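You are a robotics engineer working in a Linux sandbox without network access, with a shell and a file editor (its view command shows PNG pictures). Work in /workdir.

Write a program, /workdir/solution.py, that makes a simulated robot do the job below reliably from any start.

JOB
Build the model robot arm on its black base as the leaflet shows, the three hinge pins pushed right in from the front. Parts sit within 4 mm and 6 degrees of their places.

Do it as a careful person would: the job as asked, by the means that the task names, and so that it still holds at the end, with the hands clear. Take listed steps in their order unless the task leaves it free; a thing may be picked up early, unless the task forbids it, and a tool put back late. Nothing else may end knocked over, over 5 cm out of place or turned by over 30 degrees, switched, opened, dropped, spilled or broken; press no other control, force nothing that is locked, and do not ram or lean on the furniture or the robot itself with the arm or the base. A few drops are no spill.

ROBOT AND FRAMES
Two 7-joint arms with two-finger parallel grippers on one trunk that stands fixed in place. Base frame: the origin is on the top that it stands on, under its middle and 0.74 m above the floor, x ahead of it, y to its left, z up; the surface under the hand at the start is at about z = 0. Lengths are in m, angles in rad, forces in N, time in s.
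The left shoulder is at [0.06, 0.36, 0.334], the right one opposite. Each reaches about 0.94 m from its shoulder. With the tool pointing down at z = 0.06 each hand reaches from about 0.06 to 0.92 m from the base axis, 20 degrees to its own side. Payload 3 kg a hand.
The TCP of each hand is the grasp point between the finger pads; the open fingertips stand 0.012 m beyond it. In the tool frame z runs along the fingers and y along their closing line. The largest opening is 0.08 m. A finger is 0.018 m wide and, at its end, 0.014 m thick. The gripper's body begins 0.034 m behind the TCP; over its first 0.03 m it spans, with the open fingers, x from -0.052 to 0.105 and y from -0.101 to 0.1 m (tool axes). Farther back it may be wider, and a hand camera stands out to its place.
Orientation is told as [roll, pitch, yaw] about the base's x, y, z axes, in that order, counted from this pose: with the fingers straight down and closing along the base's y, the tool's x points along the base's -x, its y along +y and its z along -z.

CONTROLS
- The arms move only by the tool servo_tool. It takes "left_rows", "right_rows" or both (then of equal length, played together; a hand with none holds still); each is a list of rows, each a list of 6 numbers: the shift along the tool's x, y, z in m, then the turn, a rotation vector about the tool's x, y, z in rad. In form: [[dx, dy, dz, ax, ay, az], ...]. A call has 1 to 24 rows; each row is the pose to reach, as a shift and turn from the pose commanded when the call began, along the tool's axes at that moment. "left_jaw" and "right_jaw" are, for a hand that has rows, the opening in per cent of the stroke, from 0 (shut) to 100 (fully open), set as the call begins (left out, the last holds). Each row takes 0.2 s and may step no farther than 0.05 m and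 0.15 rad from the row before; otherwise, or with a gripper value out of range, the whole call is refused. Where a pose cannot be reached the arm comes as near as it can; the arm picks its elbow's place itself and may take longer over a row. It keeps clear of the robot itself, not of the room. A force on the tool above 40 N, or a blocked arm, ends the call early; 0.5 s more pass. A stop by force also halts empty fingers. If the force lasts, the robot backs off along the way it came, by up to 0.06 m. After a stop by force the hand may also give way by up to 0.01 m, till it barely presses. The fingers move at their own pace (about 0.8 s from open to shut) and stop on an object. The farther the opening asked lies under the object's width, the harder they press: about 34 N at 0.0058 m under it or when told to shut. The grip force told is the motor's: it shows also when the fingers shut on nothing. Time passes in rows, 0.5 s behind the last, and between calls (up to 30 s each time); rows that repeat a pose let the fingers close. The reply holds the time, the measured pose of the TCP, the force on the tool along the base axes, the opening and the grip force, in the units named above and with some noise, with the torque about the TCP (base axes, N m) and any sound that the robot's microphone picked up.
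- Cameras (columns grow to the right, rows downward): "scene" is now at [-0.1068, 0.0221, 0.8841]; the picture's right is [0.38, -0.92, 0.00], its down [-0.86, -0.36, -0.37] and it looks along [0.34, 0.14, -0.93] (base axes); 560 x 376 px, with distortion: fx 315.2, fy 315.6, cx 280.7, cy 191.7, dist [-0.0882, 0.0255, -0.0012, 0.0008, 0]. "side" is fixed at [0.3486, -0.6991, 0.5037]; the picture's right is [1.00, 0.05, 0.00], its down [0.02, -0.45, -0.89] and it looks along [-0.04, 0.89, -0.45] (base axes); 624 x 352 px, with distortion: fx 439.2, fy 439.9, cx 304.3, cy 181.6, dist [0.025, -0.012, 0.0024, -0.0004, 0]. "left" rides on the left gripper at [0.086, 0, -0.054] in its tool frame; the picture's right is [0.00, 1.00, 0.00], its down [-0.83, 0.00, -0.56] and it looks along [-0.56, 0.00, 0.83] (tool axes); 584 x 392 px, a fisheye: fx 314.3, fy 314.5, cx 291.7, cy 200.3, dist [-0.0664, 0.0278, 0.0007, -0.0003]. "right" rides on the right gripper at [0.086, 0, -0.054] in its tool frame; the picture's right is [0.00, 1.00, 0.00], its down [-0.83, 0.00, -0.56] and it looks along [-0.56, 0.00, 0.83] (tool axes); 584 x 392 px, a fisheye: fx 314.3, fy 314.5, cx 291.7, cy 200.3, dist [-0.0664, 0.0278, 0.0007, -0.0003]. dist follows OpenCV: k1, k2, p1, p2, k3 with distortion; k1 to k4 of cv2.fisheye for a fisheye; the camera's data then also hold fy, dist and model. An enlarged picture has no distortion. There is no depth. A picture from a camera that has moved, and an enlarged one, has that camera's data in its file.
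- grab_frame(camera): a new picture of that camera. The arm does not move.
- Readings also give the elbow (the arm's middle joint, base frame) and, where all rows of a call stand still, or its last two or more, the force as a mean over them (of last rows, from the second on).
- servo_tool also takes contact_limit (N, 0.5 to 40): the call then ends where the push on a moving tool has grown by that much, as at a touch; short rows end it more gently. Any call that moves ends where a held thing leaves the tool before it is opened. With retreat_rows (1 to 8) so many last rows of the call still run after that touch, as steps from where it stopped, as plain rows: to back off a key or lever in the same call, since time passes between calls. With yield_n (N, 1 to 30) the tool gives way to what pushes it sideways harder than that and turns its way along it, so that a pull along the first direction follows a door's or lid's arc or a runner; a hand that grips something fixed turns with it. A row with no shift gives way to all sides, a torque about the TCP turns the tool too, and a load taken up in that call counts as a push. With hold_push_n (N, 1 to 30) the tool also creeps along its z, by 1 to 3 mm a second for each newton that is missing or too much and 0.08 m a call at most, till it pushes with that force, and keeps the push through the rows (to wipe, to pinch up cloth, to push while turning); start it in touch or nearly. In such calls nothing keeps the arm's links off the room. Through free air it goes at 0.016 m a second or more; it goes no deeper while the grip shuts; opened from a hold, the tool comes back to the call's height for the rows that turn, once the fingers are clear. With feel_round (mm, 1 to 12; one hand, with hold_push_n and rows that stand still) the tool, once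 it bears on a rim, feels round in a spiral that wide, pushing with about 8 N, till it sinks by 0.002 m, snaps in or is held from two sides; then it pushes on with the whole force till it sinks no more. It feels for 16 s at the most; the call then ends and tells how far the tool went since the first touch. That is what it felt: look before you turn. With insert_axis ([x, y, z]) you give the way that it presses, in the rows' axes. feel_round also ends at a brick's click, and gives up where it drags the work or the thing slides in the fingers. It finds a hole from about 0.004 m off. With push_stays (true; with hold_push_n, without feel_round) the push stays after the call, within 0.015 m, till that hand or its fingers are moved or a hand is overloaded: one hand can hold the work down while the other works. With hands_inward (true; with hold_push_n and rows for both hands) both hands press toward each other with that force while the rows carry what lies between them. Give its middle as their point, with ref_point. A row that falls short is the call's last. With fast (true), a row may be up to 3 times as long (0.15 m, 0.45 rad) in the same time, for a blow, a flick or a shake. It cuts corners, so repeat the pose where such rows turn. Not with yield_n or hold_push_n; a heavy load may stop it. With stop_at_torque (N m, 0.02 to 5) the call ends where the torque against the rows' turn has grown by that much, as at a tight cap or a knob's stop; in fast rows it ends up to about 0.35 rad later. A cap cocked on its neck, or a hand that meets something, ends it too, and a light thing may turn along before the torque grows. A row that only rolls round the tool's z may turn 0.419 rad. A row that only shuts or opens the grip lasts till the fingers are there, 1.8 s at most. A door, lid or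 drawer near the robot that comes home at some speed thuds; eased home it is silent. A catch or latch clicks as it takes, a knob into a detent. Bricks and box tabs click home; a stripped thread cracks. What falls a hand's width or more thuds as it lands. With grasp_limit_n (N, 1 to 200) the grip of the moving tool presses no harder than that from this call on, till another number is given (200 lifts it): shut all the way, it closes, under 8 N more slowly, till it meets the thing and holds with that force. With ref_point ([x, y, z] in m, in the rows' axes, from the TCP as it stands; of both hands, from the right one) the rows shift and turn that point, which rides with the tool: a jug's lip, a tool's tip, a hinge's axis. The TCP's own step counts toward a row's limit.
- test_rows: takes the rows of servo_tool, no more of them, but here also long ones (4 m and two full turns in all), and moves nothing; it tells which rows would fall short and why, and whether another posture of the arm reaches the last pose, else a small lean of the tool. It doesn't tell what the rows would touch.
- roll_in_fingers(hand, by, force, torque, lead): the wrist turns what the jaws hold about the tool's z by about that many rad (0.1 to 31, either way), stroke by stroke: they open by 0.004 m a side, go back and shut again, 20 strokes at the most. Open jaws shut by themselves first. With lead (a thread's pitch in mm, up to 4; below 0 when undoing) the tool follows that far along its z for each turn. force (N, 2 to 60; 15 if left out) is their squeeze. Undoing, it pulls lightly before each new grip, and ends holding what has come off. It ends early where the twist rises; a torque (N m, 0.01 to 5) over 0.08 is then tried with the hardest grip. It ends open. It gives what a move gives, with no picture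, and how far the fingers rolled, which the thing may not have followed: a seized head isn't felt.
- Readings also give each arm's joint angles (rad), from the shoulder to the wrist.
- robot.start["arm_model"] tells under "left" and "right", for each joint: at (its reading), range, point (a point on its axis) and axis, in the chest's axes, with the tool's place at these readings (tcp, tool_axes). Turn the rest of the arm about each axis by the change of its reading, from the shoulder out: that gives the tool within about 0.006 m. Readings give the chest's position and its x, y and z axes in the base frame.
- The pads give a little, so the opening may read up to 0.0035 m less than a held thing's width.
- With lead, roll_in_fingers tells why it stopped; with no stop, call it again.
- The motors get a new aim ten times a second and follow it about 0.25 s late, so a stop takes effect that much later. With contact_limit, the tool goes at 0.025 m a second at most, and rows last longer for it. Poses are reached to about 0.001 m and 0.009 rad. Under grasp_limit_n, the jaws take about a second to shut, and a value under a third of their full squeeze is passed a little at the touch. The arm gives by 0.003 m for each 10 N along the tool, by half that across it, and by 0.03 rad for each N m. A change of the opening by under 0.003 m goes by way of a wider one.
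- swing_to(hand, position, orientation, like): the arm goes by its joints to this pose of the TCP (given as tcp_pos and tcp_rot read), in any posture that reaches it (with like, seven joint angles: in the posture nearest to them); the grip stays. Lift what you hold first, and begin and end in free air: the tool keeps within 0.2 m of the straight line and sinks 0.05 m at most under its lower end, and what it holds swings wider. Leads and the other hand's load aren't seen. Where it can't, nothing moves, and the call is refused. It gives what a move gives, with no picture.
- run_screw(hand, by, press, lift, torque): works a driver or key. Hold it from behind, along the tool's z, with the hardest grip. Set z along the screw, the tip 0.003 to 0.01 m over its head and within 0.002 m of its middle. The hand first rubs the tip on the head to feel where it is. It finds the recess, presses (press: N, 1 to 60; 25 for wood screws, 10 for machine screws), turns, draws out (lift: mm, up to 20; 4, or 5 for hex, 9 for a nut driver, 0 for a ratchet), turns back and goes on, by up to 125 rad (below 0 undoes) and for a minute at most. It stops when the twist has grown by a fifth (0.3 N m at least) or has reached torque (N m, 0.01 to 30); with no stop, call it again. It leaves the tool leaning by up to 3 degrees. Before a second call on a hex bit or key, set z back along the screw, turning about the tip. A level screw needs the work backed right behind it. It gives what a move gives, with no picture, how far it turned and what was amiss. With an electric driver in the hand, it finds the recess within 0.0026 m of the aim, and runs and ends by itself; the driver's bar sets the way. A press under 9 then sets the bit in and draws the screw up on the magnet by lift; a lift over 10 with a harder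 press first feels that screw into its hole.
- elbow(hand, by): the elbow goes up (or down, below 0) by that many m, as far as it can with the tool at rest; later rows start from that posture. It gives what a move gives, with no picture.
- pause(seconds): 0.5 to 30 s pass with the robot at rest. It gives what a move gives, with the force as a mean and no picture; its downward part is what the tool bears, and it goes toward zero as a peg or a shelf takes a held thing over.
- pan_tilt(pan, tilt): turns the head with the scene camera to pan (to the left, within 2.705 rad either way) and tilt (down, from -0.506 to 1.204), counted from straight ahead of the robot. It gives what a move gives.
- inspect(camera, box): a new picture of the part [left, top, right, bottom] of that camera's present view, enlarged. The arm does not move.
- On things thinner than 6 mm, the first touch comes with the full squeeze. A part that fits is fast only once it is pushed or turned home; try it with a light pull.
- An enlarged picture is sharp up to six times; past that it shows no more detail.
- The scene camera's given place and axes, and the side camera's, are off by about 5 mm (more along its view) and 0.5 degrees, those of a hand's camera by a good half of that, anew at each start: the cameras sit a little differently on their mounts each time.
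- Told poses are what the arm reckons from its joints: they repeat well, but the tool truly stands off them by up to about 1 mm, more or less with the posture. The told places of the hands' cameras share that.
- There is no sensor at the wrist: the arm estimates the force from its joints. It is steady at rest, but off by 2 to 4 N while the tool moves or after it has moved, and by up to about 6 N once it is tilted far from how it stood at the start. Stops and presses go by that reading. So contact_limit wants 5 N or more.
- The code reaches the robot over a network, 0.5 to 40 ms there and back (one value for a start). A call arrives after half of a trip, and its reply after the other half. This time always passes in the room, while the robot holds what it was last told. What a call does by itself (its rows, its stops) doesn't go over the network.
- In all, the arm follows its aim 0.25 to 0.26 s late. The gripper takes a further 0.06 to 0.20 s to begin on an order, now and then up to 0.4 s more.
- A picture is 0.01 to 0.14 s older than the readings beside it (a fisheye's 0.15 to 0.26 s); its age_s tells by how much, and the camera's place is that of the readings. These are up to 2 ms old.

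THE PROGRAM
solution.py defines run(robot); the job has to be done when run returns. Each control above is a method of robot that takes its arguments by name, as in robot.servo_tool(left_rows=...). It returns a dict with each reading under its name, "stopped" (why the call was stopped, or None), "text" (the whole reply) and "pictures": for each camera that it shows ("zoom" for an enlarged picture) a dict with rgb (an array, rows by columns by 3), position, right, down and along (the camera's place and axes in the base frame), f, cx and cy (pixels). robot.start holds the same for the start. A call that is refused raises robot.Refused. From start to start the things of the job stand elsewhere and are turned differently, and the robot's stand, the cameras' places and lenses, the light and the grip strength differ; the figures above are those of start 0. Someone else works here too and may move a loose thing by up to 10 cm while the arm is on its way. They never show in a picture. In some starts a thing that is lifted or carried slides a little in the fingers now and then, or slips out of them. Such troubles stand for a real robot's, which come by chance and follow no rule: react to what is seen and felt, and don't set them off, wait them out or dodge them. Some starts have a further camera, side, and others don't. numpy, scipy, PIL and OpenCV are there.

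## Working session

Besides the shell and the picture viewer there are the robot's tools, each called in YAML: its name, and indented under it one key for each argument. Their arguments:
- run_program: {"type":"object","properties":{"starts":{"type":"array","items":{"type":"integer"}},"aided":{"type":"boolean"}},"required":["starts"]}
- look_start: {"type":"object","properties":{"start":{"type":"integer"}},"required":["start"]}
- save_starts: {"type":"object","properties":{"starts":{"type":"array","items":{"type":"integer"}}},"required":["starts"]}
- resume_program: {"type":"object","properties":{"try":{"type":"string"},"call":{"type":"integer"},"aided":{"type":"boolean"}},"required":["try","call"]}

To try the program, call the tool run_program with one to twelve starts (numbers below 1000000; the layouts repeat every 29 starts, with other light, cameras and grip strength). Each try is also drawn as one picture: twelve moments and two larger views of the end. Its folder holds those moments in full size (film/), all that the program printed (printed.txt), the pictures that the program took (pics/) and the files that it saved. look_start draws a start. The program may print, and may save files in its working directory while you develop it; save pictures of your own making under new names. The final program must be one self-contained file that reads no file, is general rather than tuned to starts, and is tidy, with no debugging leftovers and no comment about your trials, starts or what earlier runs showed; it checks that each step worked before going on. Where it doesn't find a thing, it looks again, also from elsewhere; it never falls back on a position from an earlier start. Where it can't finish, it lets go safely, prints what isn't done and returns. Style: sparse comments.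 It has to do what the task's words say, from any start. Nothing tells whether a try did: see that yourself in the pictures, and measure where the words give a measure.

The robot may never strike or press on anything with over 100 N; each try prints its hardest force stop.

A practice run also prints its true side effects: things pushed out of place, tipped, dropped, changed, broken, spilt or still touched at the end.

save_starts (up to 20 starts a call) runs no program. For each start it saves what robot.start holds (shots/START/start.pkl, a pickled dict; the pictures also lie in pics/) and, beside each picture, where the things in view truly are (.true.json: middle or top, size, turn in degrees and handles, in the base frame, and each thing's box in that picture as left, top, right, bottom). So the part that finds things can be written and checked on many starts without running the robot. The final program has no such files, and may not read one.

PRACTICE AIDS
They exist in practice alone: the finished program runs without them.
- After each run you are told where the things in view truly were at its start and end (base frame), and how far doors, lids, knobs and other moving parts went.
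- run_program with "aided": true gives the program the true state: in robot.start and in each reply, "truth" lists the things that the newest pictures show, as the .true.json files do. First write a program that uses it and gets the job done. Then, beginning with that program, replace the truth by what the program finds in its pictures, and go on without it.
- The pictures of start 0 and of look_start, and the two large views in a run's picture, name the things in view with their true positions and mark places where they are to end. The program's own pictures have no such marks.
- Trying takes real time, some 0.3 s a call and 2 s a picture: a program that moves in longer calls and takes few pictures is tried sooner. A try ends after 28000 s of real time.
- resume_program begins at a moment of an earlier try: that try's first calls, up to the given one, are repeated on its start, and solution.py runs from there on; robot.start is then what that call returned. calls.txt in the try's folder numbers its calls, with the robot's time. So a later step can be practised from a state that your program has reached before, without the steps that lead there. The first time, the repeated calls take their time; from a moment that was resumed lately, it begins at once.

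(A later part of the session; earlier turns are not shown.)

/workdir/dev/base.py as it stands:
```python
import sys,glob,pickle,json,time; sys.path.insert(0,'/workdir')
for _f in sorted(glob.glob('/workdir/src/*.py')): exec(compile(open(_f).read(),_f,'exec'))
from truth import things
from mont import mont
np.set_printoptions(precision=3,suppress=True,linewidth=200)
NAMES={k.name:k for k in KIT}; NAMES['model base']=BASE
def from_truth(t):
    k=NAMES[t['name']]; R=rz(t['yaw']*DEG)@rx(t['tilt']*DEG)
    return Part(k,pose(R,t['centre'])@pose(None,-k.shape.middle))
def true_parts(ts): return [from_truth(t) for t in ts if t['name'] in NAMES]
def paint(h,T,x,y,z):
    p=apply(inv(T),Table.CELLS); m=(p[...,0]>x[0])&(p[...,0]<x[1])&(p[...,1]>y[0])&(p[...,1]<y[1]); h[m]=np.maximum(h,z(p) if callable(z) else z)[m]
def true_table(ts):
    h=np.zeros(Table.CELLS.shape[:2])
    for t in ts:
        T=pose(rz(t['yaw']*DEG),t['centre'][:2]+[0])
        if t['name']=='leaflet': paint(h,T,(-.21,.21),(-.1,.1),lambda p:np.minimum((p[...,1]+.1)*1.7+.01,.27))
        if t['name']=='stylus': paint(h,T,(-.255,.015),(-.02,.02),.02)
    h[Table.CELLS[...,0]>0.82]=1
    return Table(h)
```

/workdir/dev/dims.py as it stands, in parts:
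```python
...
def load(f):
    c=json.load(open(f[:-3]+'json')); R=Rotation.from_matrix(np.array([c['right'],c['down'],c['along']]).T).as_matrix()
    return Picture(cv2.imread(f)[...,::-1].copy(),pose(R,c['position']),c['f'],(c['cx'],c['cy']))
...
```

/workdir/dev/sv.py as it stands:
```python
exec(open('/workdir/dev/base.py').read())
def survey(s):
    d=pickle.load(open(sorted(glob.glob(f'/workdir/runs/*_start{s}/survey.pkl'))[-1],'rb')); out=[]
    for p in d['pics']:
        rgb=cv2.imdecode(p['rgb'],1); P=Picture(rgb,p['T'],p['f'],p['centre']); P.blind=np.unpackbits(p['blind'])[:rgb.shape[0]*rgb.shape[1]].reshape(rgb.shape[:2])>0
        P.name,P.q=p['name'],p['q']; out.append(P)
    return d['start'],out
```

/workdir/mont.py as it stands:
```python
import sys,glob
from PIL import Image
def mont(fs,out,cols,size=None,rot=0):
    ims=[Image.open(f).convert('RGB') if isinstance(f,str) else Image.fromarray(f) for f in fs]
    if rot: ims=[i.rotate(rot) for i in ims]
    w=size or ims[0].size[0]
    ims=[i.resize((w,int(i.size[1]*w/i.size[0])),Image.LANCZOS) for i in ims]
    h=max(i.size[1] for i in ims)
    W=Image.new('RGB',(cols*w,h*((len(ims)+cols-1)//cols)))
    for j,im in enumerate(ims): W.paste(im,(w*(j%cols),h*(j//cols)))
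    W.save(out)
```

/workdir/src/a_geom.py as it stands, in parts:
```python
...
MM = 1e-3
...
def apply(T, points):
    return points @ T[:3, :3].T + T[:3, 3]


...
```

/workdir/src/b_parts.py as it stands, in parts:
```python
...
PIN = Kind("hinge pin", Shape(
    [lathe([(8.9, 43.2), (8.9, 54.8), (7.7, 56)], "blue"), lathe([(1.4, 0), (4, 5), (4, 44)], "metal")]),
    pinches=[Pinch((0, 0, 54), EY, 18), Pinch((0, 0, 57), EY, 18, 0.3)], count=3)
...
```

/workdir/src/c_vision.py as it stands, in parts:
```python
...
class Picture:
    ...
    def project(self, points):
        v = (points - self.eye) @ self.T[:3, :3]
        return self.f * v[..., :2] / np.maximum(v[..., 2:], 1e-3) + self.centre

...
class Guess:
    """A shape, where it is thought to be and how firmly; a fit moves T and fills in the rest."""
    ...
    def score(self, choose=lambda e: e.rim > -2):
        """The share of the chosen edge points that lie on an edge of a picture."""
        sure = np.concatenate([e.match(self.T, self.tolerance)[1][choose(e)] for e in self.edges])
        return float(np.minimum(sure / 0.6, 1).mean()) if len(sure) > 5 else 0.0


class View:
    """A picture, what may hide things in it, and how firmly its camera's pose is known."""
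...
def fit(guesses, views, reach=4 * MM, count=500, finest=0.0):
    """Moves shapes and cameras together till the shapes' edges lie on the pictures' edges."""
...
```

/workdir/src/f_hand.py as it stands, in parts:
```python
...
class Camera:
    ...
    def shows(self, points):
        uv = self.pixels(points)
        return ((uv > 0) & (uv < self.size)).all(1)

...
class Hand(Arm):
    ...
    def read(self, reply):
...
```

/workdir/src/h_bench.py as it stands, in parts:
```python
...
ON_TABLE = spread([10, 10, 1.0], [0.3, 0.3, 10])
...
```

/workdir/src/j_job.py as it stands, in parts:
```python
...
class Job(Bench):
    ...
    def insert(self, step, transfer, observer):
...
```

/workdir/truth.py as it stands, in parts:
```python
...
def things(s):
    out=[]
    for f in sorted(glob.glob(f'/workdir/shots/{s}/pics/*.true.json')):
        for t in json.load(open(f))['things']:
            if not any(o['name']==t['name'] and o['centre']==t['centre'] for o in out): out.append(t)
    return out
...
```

run_program:
  starts: [0,1,2,3,4,6,7,8,9,39,51,46]
  aided: true

```text
start 0: the program ran to its end; ended at 19 s after 40 calls; force stops 0; side effects: none; picture: runs/023_start0/film.png
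truly, at the start (base frame, m): model base middle [0.298, 0.176, 0.032], turned -122.0 degrees; dial ring middle [0.427, 0.341, 0.005], turned -165.0 degrees; turret middle [0.162, 0.505, 0.035], turned 41.0 degrees; lower arm middle [0.27, 0.358, 0.01], turned -86.0 degrees; elbow housing middle [0.286, 0.487, 0.045], turned -56.0 degrees; forearm middle [0.122, -0.168, 0.016], turned 112.0 degrees; wrist housing middle [0.088, 0.131, 0.018], turned 106.0 degrees; hinge pin middle [0.324, -0.006, 0.014], turned -74.0 degrees; hinge pin middle [0.339, -0.055, 0.014], turned -74.0 degrees; hinge pin middle [0.352, -0.102, 0.014], turned -74.0 degrees; axis motor middle [0.333, -0.189, 0.02], turned 30.0 degrees; axis motor middle [0.107, 0.22, 0.02], turned -47.0 degrees; axis motor middle [0.251, -0.043, 0.02], turned 31.0 degrees; tool flange middle [0.413, 0.126, 0.018], turned 53.0 degrees; stylus middle [0.453, -0.227, 0.046], turned -85.0 degrees; leaflet middle [0.621, 0.072, 0.133], turned -82.0 degrees
truly, at the end (base frame, m): model base middle [0.298, 0.176, 0.032], turned -122.0 degrees; dial ring middle [0.427, 0.341, 0.005], turned -165.0 degrees; turret middle [0.162, 0.505, 0.035], turned 41.0 degrees; lower arm middle [0.27, 0.358, 0.01], turned -86.0 degrees; elbow housing middle [0.286, 0.487, 0.045], turned -56.0 degrees; forearm middle [0.122, -0.168, 0.016], turned 112.0 degrees; wrist housing middle [0.088, 0.131, 0.018], turned 106.0 degrees; hinge pin middle [0.324, -0.006, 0.014], turned -74.0 degrees; hinge pin middle [0.339, -0.055, 0.014], turned -74.0 degrees; hinge pin middle [0.352, -0.102, 0.014], turned -74.0 degrees; axis motor middle [0.333, -0.189, 0.02], turned 30.0 degrees; axis motor middle [0.107, 0.22, 0.02], turned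 -47.0 degrees; axis motor middle [0.251, -0.043, 0.02], turned 31.0 degrees; tool flange middle [0.413, 0.126, 0.018], turned 53.0 degrees; stylus middle [0.453, -0.227, 0.046], turned -85.0 degrees; pin rest middle [0.341, -0.054, 0.008], turned -74.0 degrees

start 1: the program ran to its end; ended at 19 s after 39 calls; force stops 0; side effects: none; picture: runs/023_start1/film.png
truly, at the start (base frame, m): model base middle [0.326, -0.006, 0.032], turned -173.0 degrees; dial ring middle [0.301, 0.305, 0.005], turned -148.0 degrees; turret middle [0.165, 0.175, 0.035], turned -134.0 degrees; lower arm middle [0.366, 0.145, 0.01], turned -57.0 degrees; elbow housing middle [0.407, 0.265, 0.045], turned 140.0 degrees; forearm middle [0.158, 0.042, 0.016], turned 73.0 degrees; wrist housing middle [0.22, -0.312, 0.018], turned -133.0 degrees; hinge pin middle [0.298, -0.141, 0.014], turned -86.0 degrees; hinge pin middle [0.302, -0.192, 0.014], turned -85.0 degrees; hinge pin middle [0.305, -0.241, 0.014], turned -86.0 degrees; axis motor middle [0.268, 0.104, 0.02], turned 132.0 degrees; axis motor middle [0.493, -0.428, 0.02], turned -30.0 degrees; axis motor middle [0.256, -0.406, 0.02], turned -72.0 degrees; tool flange middle [0.401, -0.116, 0.018], turned 141.0 degrees; stylus middle [0.425, -0.423, 0.046], turned -82.0 degrees; leaflet middle [0.605, -0.114, 0.133], turned -101.0 degrees
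truly, at the end (base frame, m): model base middle [0.326, -0.006, 0.032], turned -173.0 degrees; dial ring middle [0.301, 0.305, 0.005], turned -148.0 degrees; turret middle [0.165, 0.175, 0.035], turned -134.0 degrees; lower arm middle [0.366, 0.145, 0.01], turned -57.0 degrees; elbow housing middle [0.407, 0.265, 0.045], turned 140.0 degrees; forearm middle [0.158, 0.042, 0.016], turned 73.0 degrees; wrist housing middle [0.22, -0.312, 0.018], turned -133.0 degrees; hinge pin middle [0.298, -0.141, 0.014], turned -86.0 degrees; hinge pin middle [0.302, -0.192, 0.014], turned -85.0 degrees; hinge pin middle [0.305, -0.241, 0.014], turned -86.0 degrees; axis motor middle [0.268, 0.104, 0.02], turned 132.0 degrees; axis motor middle [0.493, -0.428, 0.02], turned -30.0 degrees; axis motor middle [0.256, -0.406, 0.02], turned -72.0 degrees; tool flange middle [0.401, -0.116, 0.018], turned 141.0 degrees; stylus middle [0.425, -0.423, 0.046], turned -82.0 degrees; pin rest middle [0.304, -0.191, 0.008], turned -85.0 degrees

start 2: the program ran to its end; ended at 18 s after 39 calls; force stops 0; side effects: none; picture: runs/023_start2/film.png
truly, at the start (base frame, m): model base middle [0.377, 0.2, 0.032], turned -9.0 degrees; dial ring middle [0.251, 0.047, 0.005], turned -83.0 degrees; turret middle [0.217, 0.311, 0.035], turned 74.0 degrees; lower arm middle [0.389, 0.319, 0.01], turned -95.0 degrees; elbow housing middle [0.26, 0.471, 0.045], turned 141.0 degrees; forearm middle [0.194, 0.169, 0.016], turned 104.0 degrees; wrist housing middle [0.148, -0.211, 0.018], turned -62.0 degrees; hinge pin middle [0.216, -0.028, 0.014], turned -95.0 degrees; hinge pin middle [0.212, -0.079, 0.014], turned -95.0 degrees; hinge pin middle [0.208, -0.128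, 0.014], turned -95.0 degrees; axis motor middle [0.432, 0.098, 0.02], turned 70.0 degrees; axis motor middle [0.095, 0.053, 0.02], turned 126.0 degrees; axis motor middle [0.501, -0.215, 0.02], turned 9.0 degrees; tool flange middle [0.281, -0.173, 0.018], turned -72.0 degrees; stylus middle [0.403, -0.24, 0.046], turned -94.0 degrees; leaflet middle [0.622, 0.109, 0.133], turned -83.0 degrees
truly, at the end (base frame, m): model base middle [0.377, 0.2, 0.032], turned -9.0 degrees; dial ring middle [0.251, 0.047, 0.005], turned -83.0 degrees; turret middle [0.217, 0.311, 0.035], turned 74.0 degrees; lower arm middle [0.389, 0.319, 0.01], turned -95.0 degrees; elbow housing middle [0.26, 0.471, 0.045], turned 141.0 degrees; forearm middle [0.194, 0.169, 0.016], turned 104.0 degrees; wrist housing middle [0.148, -0.211, 0.018], turned -62.0 degrees; hinge pin middle [0.216, -0.028, 0.014], turned -95.0 degrees; hinge pin middle [0.212, -0.079, 0.014], turned -95.0 degrees; hinge pin middle [0.208, -0.128, 0.014], turned -95.0 degrees; axis motor middle [0.432, 0.098, 0.02], turned 70.0 degrees; axis motor middle [0.095, 0.053, 0.02], turned 126.0 degrees; axis motor middle [0.501, -0.215, 0.02], turned 9.0 degrees; tool flange middle [0.281, -0.173, 0.018], turned -72.0 degrees; stylus middle [0.403, -0.24, 0.046], turned -94.0 degrees; pin rest middle [0.215, -0.078, 0.008], turned -95.0 degrees

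start 3: the program ran to its end; ended at 17 s after 38 calls; force stops 0; side effects: none; picture: runs/023_start3/film.png
truly, at the start (base frame, m): model base middle [0.28, 0.094, 0.032], turned -96.0 degrees; dial ring middle [0.136, 0.09, 0.005], turned -85.0 degrees; turret middle [0.4, 0.101, 0.035], turned -122.0 degrees; lower arm middle [0.335, 0.228, 0.01], turned -77.0 degrees; elbow housing middle [0.172, 0.262, 0.045], turned -117.0 degrees; forearm middle [0.133, -0.065, 0.016], turned -17.0 degrees; wrist housing middle [0.094, -0.173, 0.018], turned 80.0 degrees; hinge pin middle [0.269, -0.158, 0.014], turned -113.0 degrees; hinge pin middle [0.249, -0.205, 0.014], turned -113.0 degrees; hinge pin middle [0.23, -0.25, 0.014], turned -113.0 degrees; axis motor middle [0.421, -0.352, 0.02], turned 125.0 degrees; axis motor middle [0.238, -0.024, 0.02], turned 61.0 degrees; axis motor middle [0.438, -0.068, 0.02], turned -151.0 degrees; tool flange middle [0.482, -0.278, 0.018], turned -179.0 degrees; stylus middle [0.355, -0.297, 0.046], turned -90.0 degrees; leaflet middle [0.586, 0.083, 0.133], turned -88.0 degrees
truly, at the end (base frame, m): model base middle [0.28, 0.094, 0.032], turned -96.0 degrees; dial ring middle [0.136, 0.09, 0.005], turned -85.0 degrees; turret middle [0.4, 0.101, 0.035], turned -122.0 degrees; lower arm middle [0.335, 0.228, 0.01], turned -77.0 degrees; elbow housing middle [0.172, 0.262, 0.045], turned -117.0 degrees; forearm middle [0.133, -0.065, 0.016], turned -17.0 degrees; wrist housing middle [0.094, -0.173, 0.018], turned 80.0 degrees; hinge pin middle [0.269, -0.158, 0.014], turned -113.0 degrees; hinge pin middle [0.249, -0.205, 0.014], turned -113.0 degrees; hinge pin middle [0.23, -0.25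, 0.014], turned -113.0 degrees; axis motor middle [0.421, -0.352, 0.02], turned 125.0 degrees; axis motor middle [0.238, -0.024, 0.02], turned 61.0 degrees; axis motor middle [0.438, -0.068, 0.02], turned -151.0 degrees; tool flange middle [0.482, -0.278, 0.018], turned -179.0 degrees; stylus middle [0.355, -0.297, 0.046], turned -90.0 degrees; pin rest middle [0.252, -0.206, 0.008], turned -113.0 degrees

start 4: the program ran to its end; ended at 17 s after 39 calls; force stops 0; side effects: none; picture: runs/023_start4/film.png
truly, at the start (base frame, m): model base middle [0.29, 0.138, 0.032], turned -87.0 degrees; dial ring middle [0.156, 0.259, 0.005], turned -1.0 degrees; turret middle [0.464, 0.399, 0.035], turned -112.0 degrees; lower arm middle [0.444, 0.204, 0.01], turned -54.0 degrees; elbow housing middle [0.339, 0.39, 0.045], turned 157.0 degrees; forearm middle [0.298, 0.283, 0.016], turned 35.0 degrees; wrist housing middle [0.234, -0.218, 0.018], turned -50.0 degrees; hinge pin middle [0.344, -0.04, 0.014], turned -88.0 degrees; hinge pin middle [0.346, -0.091, 0.014], turned -88.0 degrees; hinge pin middle [0.348, -0.14, 0.014], turned -88.0 degrees; axis motor middle [0.223, -0.144, 0.02], turned -2.0 degrees; axis motor middle [0.45, 0.063, 0.02], turned 45.0 degrees; axis motor middle [0.191, 0.117, 0.02], turned -31.0 degrees; tool flange middle [0.203, -0.073, 0.018], turned 66.0 degrees; stylus middle [0.419, -0.242, 0.046], turned -101.0 degrees; leaflet middle [0.62, 0.062, 0.133], turned -92.0 degrees
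truly, at the end (base frame, m): model base middle [0.29, 0.138, 0.032], turned -87.0 degrees; dial ring middle [0.156, 0.259, 0.005], turned -1.0 degrees; turret middle [0.464, 0.399, 0.035], turned -112.0 degrees; lower arm middle [0.444, 0.204, 0.01], turned -54.0 degrees; elbow housing middle [0.339, 0.39, 0.045], turned 157.0 degrees; forearm middle [0.298, 0.283, 0.016], turned 35.0 degrees; wrist housing middle [0.234, -0.218, 0.018], turned -50.0 degrees; hinge pin middle [0.344, -0.04, 0.014], turned -88.0 degrees; hinge pin middle [0.346, -0.091, 0.014], turned -88.0 degrees; hinge pin middle [0.348, -0.14, 0.014], turned -88.0 degrees; axis motor middle [0.223, -0.144, 0.02], turned -2.0 degrees; axis motor middle [0.45, 0.063, 0.02], turned 45.0 degrees; axis motor middle [0.191, 0.117, 0.02], turned -31.0 degrees; tool flange middle [0.203, -0.073, 0.018], turned 66.0 degrees; stylus middle [0.419, -0.242, 0.046], turned -101.0 degrees; pin rest middle [0.349, -0.09, 0.008], turned -88.0 degrees

start 6: the program ran to its end; ended at 16 s after 39 calls; force stops 0; side effects: none; picture: runs/023_start6/film.png
truly, at the start (base frame, m): model base middle [0.392, 0.197, 0.032], turned -180.0 degrees; dial ring middle [0.323, 0.459, 0.005], turned 6.0 degrees; turret middle [0.169, 0.249, 0.035], turned -15.0 degrees; lower arm middle [0.393, 0.316, 0.01], turned -59.0 degrees; elbow housing middle [0.183, 0.436, 0.045], turned 105.0 degrees; forearm middle [0.177, 0.087, 0.016], turned 3.0 degrees; wrist housing middle [0.241, 0.014, 0.018], turned -12.0 degrees; hinge pin middle [0.335, -0.016, 0.014], turned -90.0 degrees; hinge pin middle [0.335, -0.067, 0.014], turned -90.0 degrees; hinge pin middle [0.335, -0.116, 0.014],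 turned -90.0 degrees; axis motor middle [0.37, -0.263, 0.02], turned -57.0 degrees; axis motor middle [0.551, -0.053, 0.02], turned -66.0 degrees; axis motor middle [0.255, -0.179, 0.02], turned -171.0 degrees; tool flange middle [0.28, 0.163, 0.018], turned 2.0 degrees; stylus middle [0.415, -0.189, 0.046], turned -90.0 degrees; leaflet middle [0.628, 0.215, 0.133], turned -84.0 degrees
truly, at the end (base frame, m): model base middle [0.392, 0.197, 0.032], turned -180.0 degrees; dial ring middle [0.323, 0.459, 0.005], turned 6.0 degrees; turret middle [0.169, 0.249, 0.035], turned -15.0 degrees; lower arm middle [0.393, 0.316, 0.01], turned -59.0 degrees; elbow housing middle [0.183, 0.436, 0.045], turned 105.0 degrees; forearm middle [0.177, 0.087, 0.016], turned 3.0 degrees; wrist housing middle [0.241, 0.014, 0.018], turned -12.0 degrees; hinge pin middle [0.335, -0.016, 0.014], turned -90.0 degrees; hinge pin middle [0.335, -0.067, 0.014], turned -90.0 degrees; hinge pin middle [0.335, -0.116, 0.014], turned -90.0 degrees; axis motor middle [0.37, -0.263, 0.02], turned -57.0 degrees; axis motor middle [0.551, -0.053, 0.02], turned -66.0 degrees; axis motor middle [0.255, -0.179, 0.02], turned -171.0 degrees; tool flange middle [0.28, 0.163, 0.018], turned 2.0 degrees; stylus middle [0.415, -0.189, 0.046], turned -90.0 degrees; pin rest middle [0.338, -0.067, 0.008], turned -90.0 degrees

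start 7: the program ran to its end; ended at 16 s after 39 calls; force stops 0; side effects: none; picture: runs/023_start7/film.png
truly, at the start (base frame, m): model base middle [0.315, 0.072, 0.032], turned -79.0 degrees; dial ring middle [0.257, 0.291, 0.005], turned -160.0 degrees; turret middle [0.137, 0.229, 0.035], turned -159.0 degrees; lower arm middle [0.263, 0.191, 0.01], turned -89.0 degrees; elbow housing middle [0.365, 0.363, 0.045], turned 58.0 degrees; forearm middle [0.456, 0.141, 0.016], turned 158.0 degrees; wrist housing middle [0.189, 0.054, 0.018], turned -61.0 degrees; hinge pin middle [0.205, -0.1, 0.014], turned -70.0 degrees; hinge pin middle [0.222, -0.148, 0.014], turned -70.0 degrees; hinge pin middle [0.239, -0.194, 0.014], turned -70.0 degrees; axis motor middle [0.324, -0.34, 0.02], turned -177.0 degrees; axis motor middle [0.44, -0.016, 0.02], turned 155.0 degrees; axis motor middle [0.513, -0.183, 0.02], turned -108.0 degrees; tool flange middle [0.24, -0.302, 0.018], turned 145.0 degrees; stylus middle [0.396, -0.309, 0.046], turned -90.0 degrees; parts rack middle [0.396, -0.187, 0.018], turned -90.0 degrees
truly, at the end (base frame, m): model base middle [0.315, 0.072, 0.032], turned -79.0 degrees; dial ring middle [0.257, 0.291, 0.005], turned -160.0 degrees; turret middle [0.137, 0.229, 0.035], turned -159.0 degrees; lower arm middle [0.263, 0.191, 0.01], turned -89.0 degrees; elbow housing middle [0.365, 0.363, 0.045], turned 58.0 degrees; forearm middle [0.456, 0.141, 0.016], turned 158.0 degrees; wrist housing middle [0.189, 0.054, 0.018], turned -61.0 degrees; hinge pin middle [0.205, -0.1, 0.014], turned -70.0 degrees; hinge pin middle [0.222, -0.148, 0.014], turned -70.0 degrees; hinge pin middle [0.239, -0.194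, 0.014], turned -70.0 degrees; axis motor middle [0.324, -0.34, 0.02], turned -177.0 degrees; axis motor middle [0.44, -0.016, 0.02], turned 155.0 degrees; axis motor middle [0.513, -0.183, 0.02], turned -108.0 degrees; tool flange middle [0.24, -0.302, 0.018], turned 145.0 degrees; stylus middle [0.396, -0.309, 0.046], turned -90.0 degrees; pin rest middle [0.225, -0.147, 0.008], turned -70.0 degrees

start 8: the program ran to its end; ended at 17 s after 40 calls; force stops 0; side effects: none; picture: runs/023_start8/film.png
truly, at the start (base frame, m): model base middle [0.328, 0.19, 0.032], turned -80.0 degrees; dial ring middle [0.446, 0.442, 0.005], turned 127.0 degrees; turret middle [0.221, 0.445, 0.035], turned -28.0 degrees; lower arm middle [0.408, 0.334, 0.01], turned -90.0 degrees; elbow housing middle [0.154, 0.148, 0.045], turned 121.0 degrees; forearm middle [0.058, -0.171, 0.016], turned -160.0 degrees; wrist housing middle [0.281, 0.061, 0.018], turned 28.0 degrees; hinge pin middle [0.333, -0.044, 0.014], turned -90.0 degrees; hinge pin middle [0.333, -0.095, 0.014], turned -90.0 degrees; hinge pin middle [0.333, -0.144, 0.014], turned -90.0 degrees; axis motor middle [0.547, -0.11, 0.02], turned -68.0 degrees; axis motor middle [0.279, -0.225, 0.02], turned -54.0 degrees; axis motor middle [0.154, -0.073, 0.02], turned 179.0 degrees; tool flange middle [0.365, -0.324, 0.018], turned 18.0 degrees; stylus middle [0.405, -0.247, 0.046], turned -90.0 degrees; leaflet middle [0.631, 0.176, 0.133], turned -87.0 degrees
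truly, at the end (base frame, m): model base middle [0.328, 0.19, 0.032], turned -80.0 degrees; dial ring middle [0.446, 0.442, 0.005], turned 127.0 degrees; turret middle [0.221, 0.445, 0.035], turned -28.0 degrees; lower arm middle [0.408, 0.334, 0.01], turned -90.0 degrees; elbow housing middle [0.154, 0.148, 0.045], turned 121.0 degrees; forearm middle [0.058, -0.171, 0.016], turned -160.0 degrees; wrist housing middle [0.281, 0.061, 0.018], turned 28.0 degrees; hinge pin middle [0.333, -0.044, 0.014], turned -90.0 degrees; hinge pin middle [0.333, -0.095, 0.014], turned -90.0 degrees; hinge pin middle [0.333, -0.144, 0.014], turned -90.0 degrees; axis motor middle [0.547, -0.11, 0.02], turned -68.0 degrees; axis motor middle [0.279, -0.225, 0.02], turned -54.0 degrees; axis motor middle [0.154, -0.073, 0.02], turned 179.0 degrees; tool flange middle [0.365, -0.324, 0.018], turned 18.0 degrees; stylus middle [0.405, -0.247, 0.046], turned -90.0 degrees; pin rest middle [0.336, -0.095, 0.008], turned -90.0 degrees

start 9: the program ran to its end; ended at 16 s after 39 calls; force stops 0; side effects: none; picture: runs/023_start9/film.png
truly, at the start (base frame, m): model base middle [0.341, 0.09, 0.032], turned -54.0 degrees; dial ring middle [0.2, 0.12, 0.005], turned -75.0 degrees; turret middle [0.221, 0.443, 0.035], turned 91.0 degrees; lower arm middle [0.292, 0.273, 0.01], turned -90.0 degrees; elbow housing middle [0.172, 0.29, 0.045], turned 80.0 degrees; forearm middle [0.48, -0.365, 0.016], turned -5.0 degrees; wrist housing middle [0.025, -0.153, 0.018], turned -73.0 degrees; hinge pin middle [0.324, -0.103, 0.014], turned -88.0 degrees; hinge pin middle [0.326, -0.153, 0.014], turned -88.0 degrees; hinge pin middle [0.327, -0.203, 0.014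], turned -88.0 degrees; axis motor middle [0.256, -0.2, 0.02], turned -4.0 degrees; axis motor middle [0.161, -0.068, 0.02], turned -114.0 degrees; axis motor middle [0.474, -0.146, 0.02], turned -175.0 degrees; tool flange middle [0.273, -0.027, 0.018], turned 173.0 degrees; stylus middle [0.394, -0.27, 0.046], turned -89.0 degrees; leaflet middle [0.596, 0.151, 0.133], turned -100.0 degrees
truly, at the end (base frame, m): model base middle [0.341, 0.09, 0.032], turned -54.0 degrees; dial ring middle [0.2, 0.12, 0.005], turned -75.0 degrees; turret middle [0.221, 0.443, 0.035], turned 91.0 degrees; lower arm middle [0.292, 0.273, 0.01], turned -90.0 degrees; elbow housing middle [0.172, 0.29, 0.045], turned 80.0 degrees; forearm middle [0.48, -0.365, 0.016], turned -5.0 degrees; wrist housing middle [0.025, -0.153, 0.018], turned -73.0 degrees; hinge pin middle [0.324, -0.103, 0.014], turned -88.0 degrees; hinge pin middle [0.326, -0.153, 0.014], turned -88.0 degrees; hinge pin middle [0.327, -0.203, 0.014], turned -88.0 degrees; axis motor middle [0.256, -0.2, 0.02], turned -4.0 degrees; axis motor middle [0.161, -0.068, 0.02], turned -114.0 degrees; axis motor middle [0.474, -0.146, 0.02], turned -175.0 degrees; tool flange middle [0.273, -0.027, 0.018], turned 173.0 degrees; stylus middle [0.394, -0.27, 0.046], turned -89.0 degrees; pin rest middle [0.328, -0.153, 0.008], turned -88.0 degrees

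start 39: the program ran to its end; ended at 17 s after 40 calls; force stops 0; side effects: none; picture: runs/023_start39/film.png
truly, at the start (base frame, m): model base middle [0.332, 0.032, 0.032], turned 177.0 degrees; dial ring middle [0.164, 0.211, 0.005], turned -39.0 degrees; turret middle [0.416, 0.305, 0.035], turned 89.0 degrees; lower arm middle [0.379, 0.191, 0.01], turned -96.0 degrees; elbow housing middle [0.335, 0.312, 0.045], turned -84.0 degrees; forearm middle [0.11, -0.068, 0.016], turned -60.0 degrees; wrist housing middle [0.213, -0.278, 0.018], turned -157.0 degrees; hinge pin middle [0.338, -0.181, 0.014], turned -103.0 degrees; hinge pin middle [0.327, -0.231, 0.014], turned -103.0 degrees; hinge pin middle [0.316, -0.278, 0.014], turned -103.0 degrees; axis motor middle [0.298, 0.132, 0.02], turned 76.0 degrees; axis motor middle [0.347, -0.395, 0.02], turned -91.0 degrees; axis motor middle [0.474, -0.171, 0.014], turned -78.0 degrees; tool flange middle [0.211, -0.361, 0.018], turned -104.0 degrees; stylus middle [0.444, -0.354, 0.046], turned -81.0 degrees; parts rack middle [0.426, -0.233, 0.018], turned -81.0 degrees
truly, at the end (base frame, m): model base middle [0.332, 0.032, 0.032], turned 177.0 degrees; dial ring middle [0.164, 0.211, 0.005], turned -39.0 degrees; turret middle [0.416, 0.305, 0.035], turned 89.0 degrees; lower arm middle [0.379, 0.191, 0.01], turned -96.0 degrees; elbow housing middle [0.335, 0.312, 0.045], turned -84.0 degrees; forearm middle [0.11, -0.068, 0.016], turned -60.0 degrees; wrist housing middle [0.213, -0.278, 0.018], turned -157.0 degrees; hinge pin middle [0.338, -0.181, 0.014], turned -103.0 degrees; hinge pin middle [0.327, -0.231, 0.014], turned -103.0 degrees; hinge pin middle [0.316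, -0.278, 0.014], turned -103.0 degrees; axis motor middle [0.298, 0.132, 0.02], turned 76.0 degrees; axis motor middle [0.347, -0.395, 0.02], turned -91.0 degrees; axis motor middle [0.474, -0.171, 0.014], turned -78.0 degrees; tool flange middle [0.211, -0.361, 0.018], turned -104.0 degrees; stylus middle [0.444, -0.354, 0.046], turned -81.0 degrees; pin rest middle [0.33, -0.231, 0.008], turned -103.0 degrees

start 51: the program ran to its end; ended at 17 s after 37 calls; force stops 0; side effects: none; picture: runs/023_start51/film.png
truly, at the start (base frame, m): model base middle [0.304, -0.029, 0.032], turned -80.0 degrees; dial ring middle [0.35, 0.186, 0.005], turned -55.0 degrees; turret middle [0.173, 0.073, 0.035], turned 148.0 degrees; lower arm middle [0.444, 0.149, 0.01], turned -102.0 degrees; elbow housing middle [0.462, 0.23, 0.02], turned -81.0 degrees; forearm middle [0.13, -0.051, 0.016], turned -4.0 degrees; wrist housing middle [0.303, -0.38, 0.018], turned -107.0 degrees; hinge pin middle [0.298, -0.206, 0.014], turned -120.0 degrees; hinge pin middle [0.272, -0.25, 0.014], turned -120.0 degrees; hinge pin middle [0.248, -0.293, 0.014], turned -120.0 degrees; axis motor middle [0.475, -0.204, 0.02], turned -40.0 degrees; axis motor middle [0.529, -0.36, 0.02], turned 12.0 degrees; axis motor middle [0.397, 0.045, 0.02], turned -104.0 degrees; tool flange middle [0.149, -0.163, 0.018], turned 118.0 degrees; stylus middle [0.417, -0.428, 0.046], turned -90.0 degrees; leaflet middle [0.621, -0.06, 0.133], turned -87.0 degrees
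truly, at the end (base frame, m): model base middle [0.304, -0.029, 0.032], turned -80.0 degrees; dial ring middle [0.35, 0.186, 0.005], turned -55.0 degrees; turret middle [0.173, 0.073, 0.035], turned 148.0 degrees; lower arm middle [0.444, 0.149, 0.01], turned -102.0 degrees; elbow housing middle [0.462, 0.23, 0.02], turned -81.0 degrees; forearm middle [0.13, -0.051, 0.016], turned -4.0 degrees; wrist housing middle [0.303, -0.38, 0.018], turned -107.0 degrees; hinge pin middle [0.298, -0.206, 0.014], turned -120.0 degrees; hinge pin middle [0.272, -0.25, 0.014], turned -120.0 degrees; hinge pin middle [0.248, -0.293, 0.014], turned -120.0 degrees; axis motor middle [0.475, -0.204, 0.02], turned -40.0 degrees; axis motor middle [0.529, -0.36, 0.02], turned 12.0 degrees; axis motor middle [0.397, 0.045, 0.02], turned -104.0 degrees; tool flange middle [0.149, -0.163, 0.018], turned 118.0 degrees; stylus middle [0.417, -0.428, 0.046], turned -90.0 degrees; pin rest middle [0.275, -0.252, 0.008], turned -120.0 degrees

start 46: the program ran to its end; ended at 17 s after 40 calls; force stops 0; side effects: none; picture: runs/023_start46/film.png
truly, at the start (base frame, m): model base middle [0.294, 0.408, 0.032], turned -91.0 degrees; dial ring middle [0.243, 0.609, 0.005], turned 85.0 degrees; turret middle [0.163, 0.51, 0.035], turned -173.0 degrees; lower arm middle [0.378, 0.591, 0.01], turned -100.0 degrees; elbow housing middle [0.324, 0.758, 0.045], turned -157.0 degrees; forearm middle [0.009, 0.185, 0.016], turned 118.0 degrees; wrist housing middle [0.219, -0.024, 0.018], turned -14.0 degrees; hinge pin middle [0.34, 0.21, 0.014], turned -97.0 degrees; hinge pin middle [0.333, 0.159, 0.014], turned -97.0 degrees; hinge pin middle [0.327, 0.11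, 0.014], turned -97.0 degrees; axis motor middle [0.396, 0.498, 0.02], turned 22.0 degrees; axis motor middle [0.219, 0.275, 0.02], turned -27.0 degrees; axis motor middle [0.151, 0.252, 0.02], turned 87.0 degrees; tool flange middle [0.154, 0.2, 0.018], turned 103.0 degrees; stylus middle [0.421, 0.005, 0.046], turned -86.0 degrees; parts rack middle [0.413, 0.127, 0.018], turned -86.0 degrees
truly, at the end (base frame, m): model base middle [0.294, 0.408, 0.032], turned -91.0 degrees; dial ring middle [0.243, 0.609, 0.005], turned 85.0 degrees; turret middle [0.163, 0.51, 0.035], turned -173.0 degrees; lower arm middle [0.378, 0.591, 0.01], turned -100.0 degrees; elbow housing middle [0.324, 0.758, 0.045], turned -157.0 degrees; forearm middle [0.009, 0.185, 0.016], turned 118.0 degrees; wrist housing middle [0.219, -0.024, 0.018], turned -14.0 degrees; hinge pin middle [0.34, 0.21, 0.014], turned -97.0 degrees; hinge pin middle [0.333, 0.159, 0.014], turned -97.0 degrees; hinge pin middle [0.327, 0.11, 0.014], turned -97.0 degrees; axis motor middle [0.396, 0.498, 0.02], turned 22.0 degrees; axis motor middle [0.219, 0.275, 0.02], turned -27.0 degrees; axis motor middle [0.151, 0.252, 0.02], turned 87.0 degrees; tool flange middle [0.154, 0.2, 0.018], turned 103.0 degrees; stylus middle [0.421, 0.005, 0.046], turned -86.0 degrees; blue disc middle [0.265, -0.14, 0.005], turned -90.0 degrees
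```

```bash
cd /workdir; export OMP_NUM_THREADS=1 OPENBLAS_NUM_THREADS=1; cat > /tmp/a.py <<'E'
exec(open('/workdir/dev/sv.py').read())
import collections
D=collections.defaultdict(list)
for s in (0,1,2,3,4,6,7,8,9,39,51,46):
    st,ps=survey(s); parts=true_parts(things(s%29))
    for P in ps:
        lg=np.log(cv2.GaussianBlur(P.rgb.astype(np.float32),(0,0),1)+6); ch=np.dstack([lg[...,0]-lg[...,1],lg[...,2]-lg[...,1]])
        c=ch[::4,::4][~P.blind[::4,::4]]; w=c[:,0]-c[:,1]; ref=np.median(c[w>np.percentile(w,60)],0); ref=np.median(c[np.linalg.norm(c-ref,axis=1)<.12],0)
        ch-=ref; wood=((np.linalg.norm(ch,axis=2)<.12)&~P.blind).astype(np.float32)
        sm=lambda a:cv2.resize(cv2.GaussianBlur(cv2.resize(a,None,fx=.125,fy=.125,interpolation=cv2.INTER_AREA),(0,0),8),a.shape[::-1])
        l=lg[...,1]-(sm(wood*lg[...,1])+1e-3*4.9)/(sm(wood)+1e-3); F=np.dstack([ch,l])
        D['ref',P.name[0]=='s'].append(np.r_[ref,0][None]); D['wood',P.name[0]=='s'].append(F[wood>0][::500])
        for p in parts:
            if not P.shows(p.corners).all() or p.kind is PIN and 0: continue
            g=fit([Guess(p.kind.shape,p.T,ON_TABLE)],[View(P)],8*MM,200)
            if g.score()<.8: continue
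            lab=np.zeros(P.blind.shape,np.uint8); S=p.kind.shape.solids
            for k in np.argsort([-np.linalg.norm(apply(g.T,x.middle)-P.eye) for x in S]): cv2.fillConvexPoly(lab,cv2.convexHull(P.project(apply(g.T,S[k].corners)).round().astype(np.int32)),int(k+1))
            for k,x in enumerate(S):
                m=cv2.erode((lab==k+1).astype(np.uint8),np.ones((3,3)))>0
                if m.sum()>10: D[p.kind.name+' '+x.colour,P.name[0]=='s'].append(F[m])
np.set_printoptions(precision=2)
for k in sorted(D):
    a=np.vstack(D[k]); med=np.array([np.median(x,0) for x in D[k]])
    print(f'{k[0]:22s}',"sh"[1-k[1]],len(D[k]),'a',np.percentile(a[:,0],[5,50,95]),'b',np.percentile(a[:,1],[5,50,95]),'l',np.percentile(a[:,2],[5,50,95]),'lmed %.2f %.2f'%(med[:,2].min(),med[:,2].max()))
E
time python /tmp/a.py
```

```text
axis motor black       h 21 a [-0.19 -0.15  0.  ] b [0.01 0.23 0.28] l [-1.24 -0.82 -0.56] lmed -0.97 -0.59
axis motor black       s 21 a [-0.2  -0.16 -0.  ] b [0.03 0.25 0.3 ] l [-1.26 -0.9  -0.65] lmed -1.03 -0.67
axis motor metal       h 10 a [-0.07 -0.02  0.01] b [-0.01  0.05  0.14] l [-0.45 -0.2  -0.01] lmed -0.46 -0.12
axis motor metal       s 17 a [-0.05 -0.02  0.  ] b [0.03 0.06 0.12] l [-0.28 -0.17 -0.03] lmed -0.24 -0.12
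base black             h 10 a [-0.21 -0.2  -0.09] b [0.16 0.29 0.3 ] l [-1.01 -0.69 -0.59] lmed -0.79 -0.67
base black             s 14 a [-0.23 -0.21 -0.06] b [0.12 0.31 0.33] l [-1.18 -0.76 -0.66] lmed -0.83 -0.71
base grey              h 5 a [-0.2  -0.18 -0.15] b [0.23 0.27 0.3 ] l [-1.3   0.09  0.39] lmed -0.03 0.32
base grey              s 7 a [-0.2  -0.18 -0.14] b [0.24 0.28 0.31] l [-1.16 -0.07  0.13] lmed -0.41 0.05
dial ring yellow       h 10 a [-0.06 -0.05  0.02] b [-0.91 -0.68 -0.  ] l [-0.48  0.2   0.3 ] lmed 0.18 0.27
dial ring yellow       s 7 a [-0.07 -0.05  0.04] b [-0.99 -0.72  0.01] l [-0.6   0.21  0.28] lmed 0.18 0.24
elbow housing grey     h 24 a [-0.21 -0.19 -0.08] b [0.13 0.26 0.28] l [-0.59 -0.12  0.06] lmed -0.30 0.05
elbow housing grey     s 15 a [-0.21 -0.17 -0.07] b [0.12 0.26 0.3 ] l [-0.72 -0.28  0.07] lmed -0.69 0.12
forearm teal           h 14 a [-0.94 -0.68 -0.28] b [0.12 0.28 0.3 ] l [-0.64 -0.11 -0.01] lmed -0.27 -0.02
forearm teal           s 16 a [-0.84 -0.73 -0.29] b [0.14 0.3  0.32] l [-0.67 -0.12 -0.03] lmed -0.31 -0.04
hinge pin blue         h 9 a [-0.89 -0.62 -0.23] b [0.4  0.68 0.81] l [-1.05 -0.54  0.02] lmed -0.62 -0.33
hinge pin blue         s 12 a [-0.92 -0.69 -0.21] b [0.36 0.73 0.84] l [-0.91 -0.71 -0.54] lmed -0.75 -0.66
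hinge pin metal        h 9 a [-0.18 -0.16 -0.08] b [0.12 0.23 0.29] l [-0.48 -0.2   0.2 ] lmed -0.27 -0.07
hinge pin metal        s 12 a [-0.19 -0.16 -0.08] b [0.12 0.22 0.28] l [-0.47 -0.3  -0.15] lmed -0.38 -0.19
lower arm teal         h 8 a [-0.89 -0.78 -0.31] b [0.12 0.27 0.3 ] l [-0.89 -0.1  -0.03] lmed -0.12 -0.08
lower arm teal         s 8 a [-0.94 -0.87 -0.36] b [0.13 0.3  0.32] l [-0.86 -0.1  -0.04] lmed -0.12 -0.09
ref                    h 24 a [0.1  0.15 0.18] b [-0.33 -0.28 -0.24] l [0. 0. 0.] lmed 0.00 0.00
ref                    s 12 a [0.09 0.15 0.17] b [-0.33 -0.29 -0.24] l [0. 0. 0.] lmed 0.00 0.00
stylus red             s 2 a [-0.13  0.71  0.9 ] b [-0.02  0.12  0.21] l [-1.03 -0.82  0.21] lmed -0.87 -0.59
tool flange metal      h 11 a [-0.18 -0.16 -0.  ] b [-0.01  0.25  0.32] l [-0.91  0.18  0.51] lmed -0.47 0.48
tool flange metal      s 12 a [-0.2  -0.17  0.  ] b [-0.    0.26  0.33] l [-1.08 -0.06  0.42] lmed -0.37 0.36
turret grey            h 27 a [-0.22 -0.18 -0.07] b [0.12 0.25 0.29] l [-1.35 -0.32  0.07] lmed -0.82 0.14
turret grey            s 11 a [-0.23 -0.19 -0.06] b [0.12 0.28 0.31] l [-1.26 -0.4   0.05] lmed -0.73 0.06
wood                   h 24 a [-0.03 -0.    0.03] b [-0.04  0.    0.06] l [-0.21  0.02  0.12] lmed 0.01 0.03
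wood                   s 12 a [-0.03 -0.    0.03] b [-0.03  0.    0.06] l [-0.17  0.02  0.1 ] lmed 0.01 0.02
wrist housing grey     h 7 a [-0.21 -0.19 -0.04] b [0.08 0.27 0.28] l [-1.25  0.01  0.16] lmed -0.07 0.11
wrist housing grey     s 9 a [-0.22 -0.2  -0.07] b [0.13 0.28 0.3 ] l [-1.05  0.01  0.07] lmed -0.01 0.06
real	0m8.020s
user	0m7.501s
sys	0m0.491s
```

```bash
cd /workdir; export OMP_NUM_THREADS=1 OPENBLAS_NUM_THREADS=1; cat > /tmp/a.py <<'E'
exec(open('/workdir/dev/sv.py').read())
ims=[]
for s in (0,1,2,3,4,6,7,8,9,39,51,46):
    st,ps=survey(s); ims.append(cv2.resize(np.rot90(ps[1].rgb),None,fx=.33,fy=.33,interpolation=cv2.INTER_AREA))
cv2.imwrite('/tmp/a.png',np.vstack([np.hstack(ims[k:k+4]) for k in (0,4,8)])[...,::-1])
E
python /tmp/a.py; python - <<'E'
import sys; sys.path.insert(0,'/workdir')
from mont import mont
import glob
fs=[f'/workdir/shots/{s}/pics/000_side.png' for s in range(40) if glob.glob(f'/workdir/shots/{s}/pics/000_side.png')][:6]
mont(fs,'/tmp/b.png',3,480)
E
```

```text
(no output)
```

View /tmp/a.png

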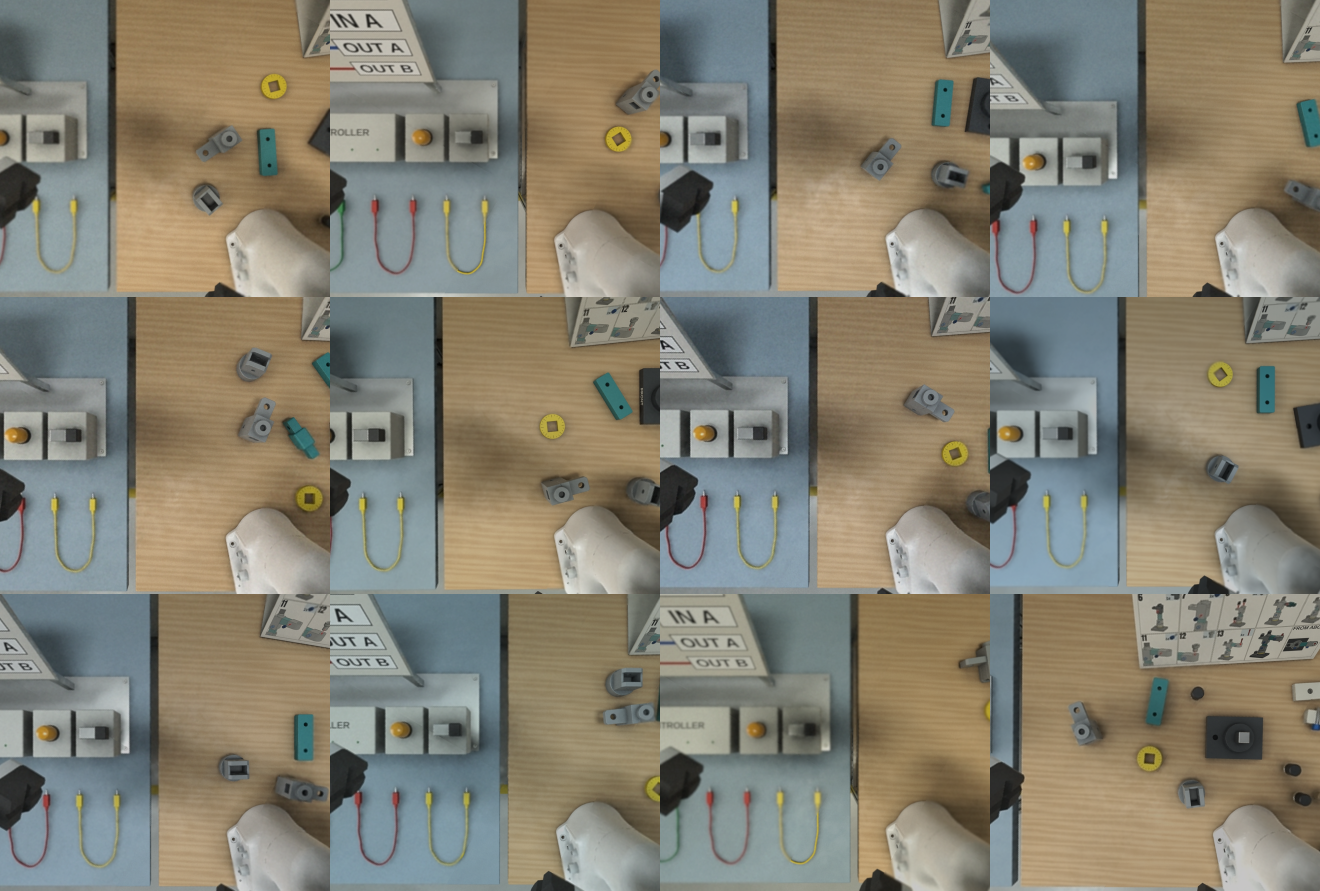

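View /tmp/b.png

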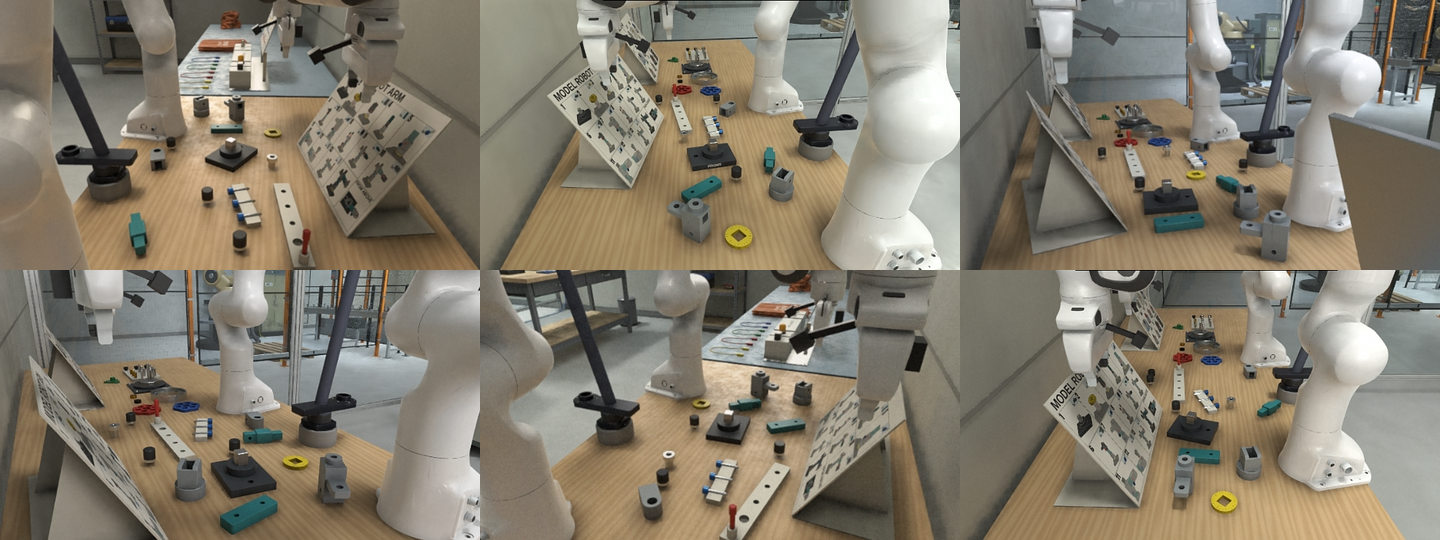

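```bash
cd /workdir; export OMP_NUM_THREADS=1 OPENBLAS_NUM_THREADS=1; python - <<'E'
import pickle,sys
sys.path.insert(0,'/workdir')
from mont import mont
L=pickle.load(open('shots7.pkl','rb')); print([(x[0],x[1],x[2]) for x in L if x[0] in('stylus','hinge pin')])
fs=[x[3] for x in L if x[0]=='stylus'][:3]+[x[3] for x in L if x[0]=='hinge pin'][:3]
mont(fs,'/tmp/a.png',3,400)
E
```

```text
[('hinge pin', 4, 'hinge pin 90 0.55'), ('hinge pin', 4, 'hinge pin 0 -0.3'), ('hinge pin', 4, 'hinge pin 180 -0.3'), ('hinge pin', 4, 'hinge pin 270 -0.3'), ('hinge pin', 24, 'hinge pin 90 0.55'), ('hinge pin', 24, 'hinge pin 0 -0.3'), ('hinge pin', 24, 'hinge pin 270 -0.3'), ('stylus', 24, 'stylus 180 -0.4')]
```

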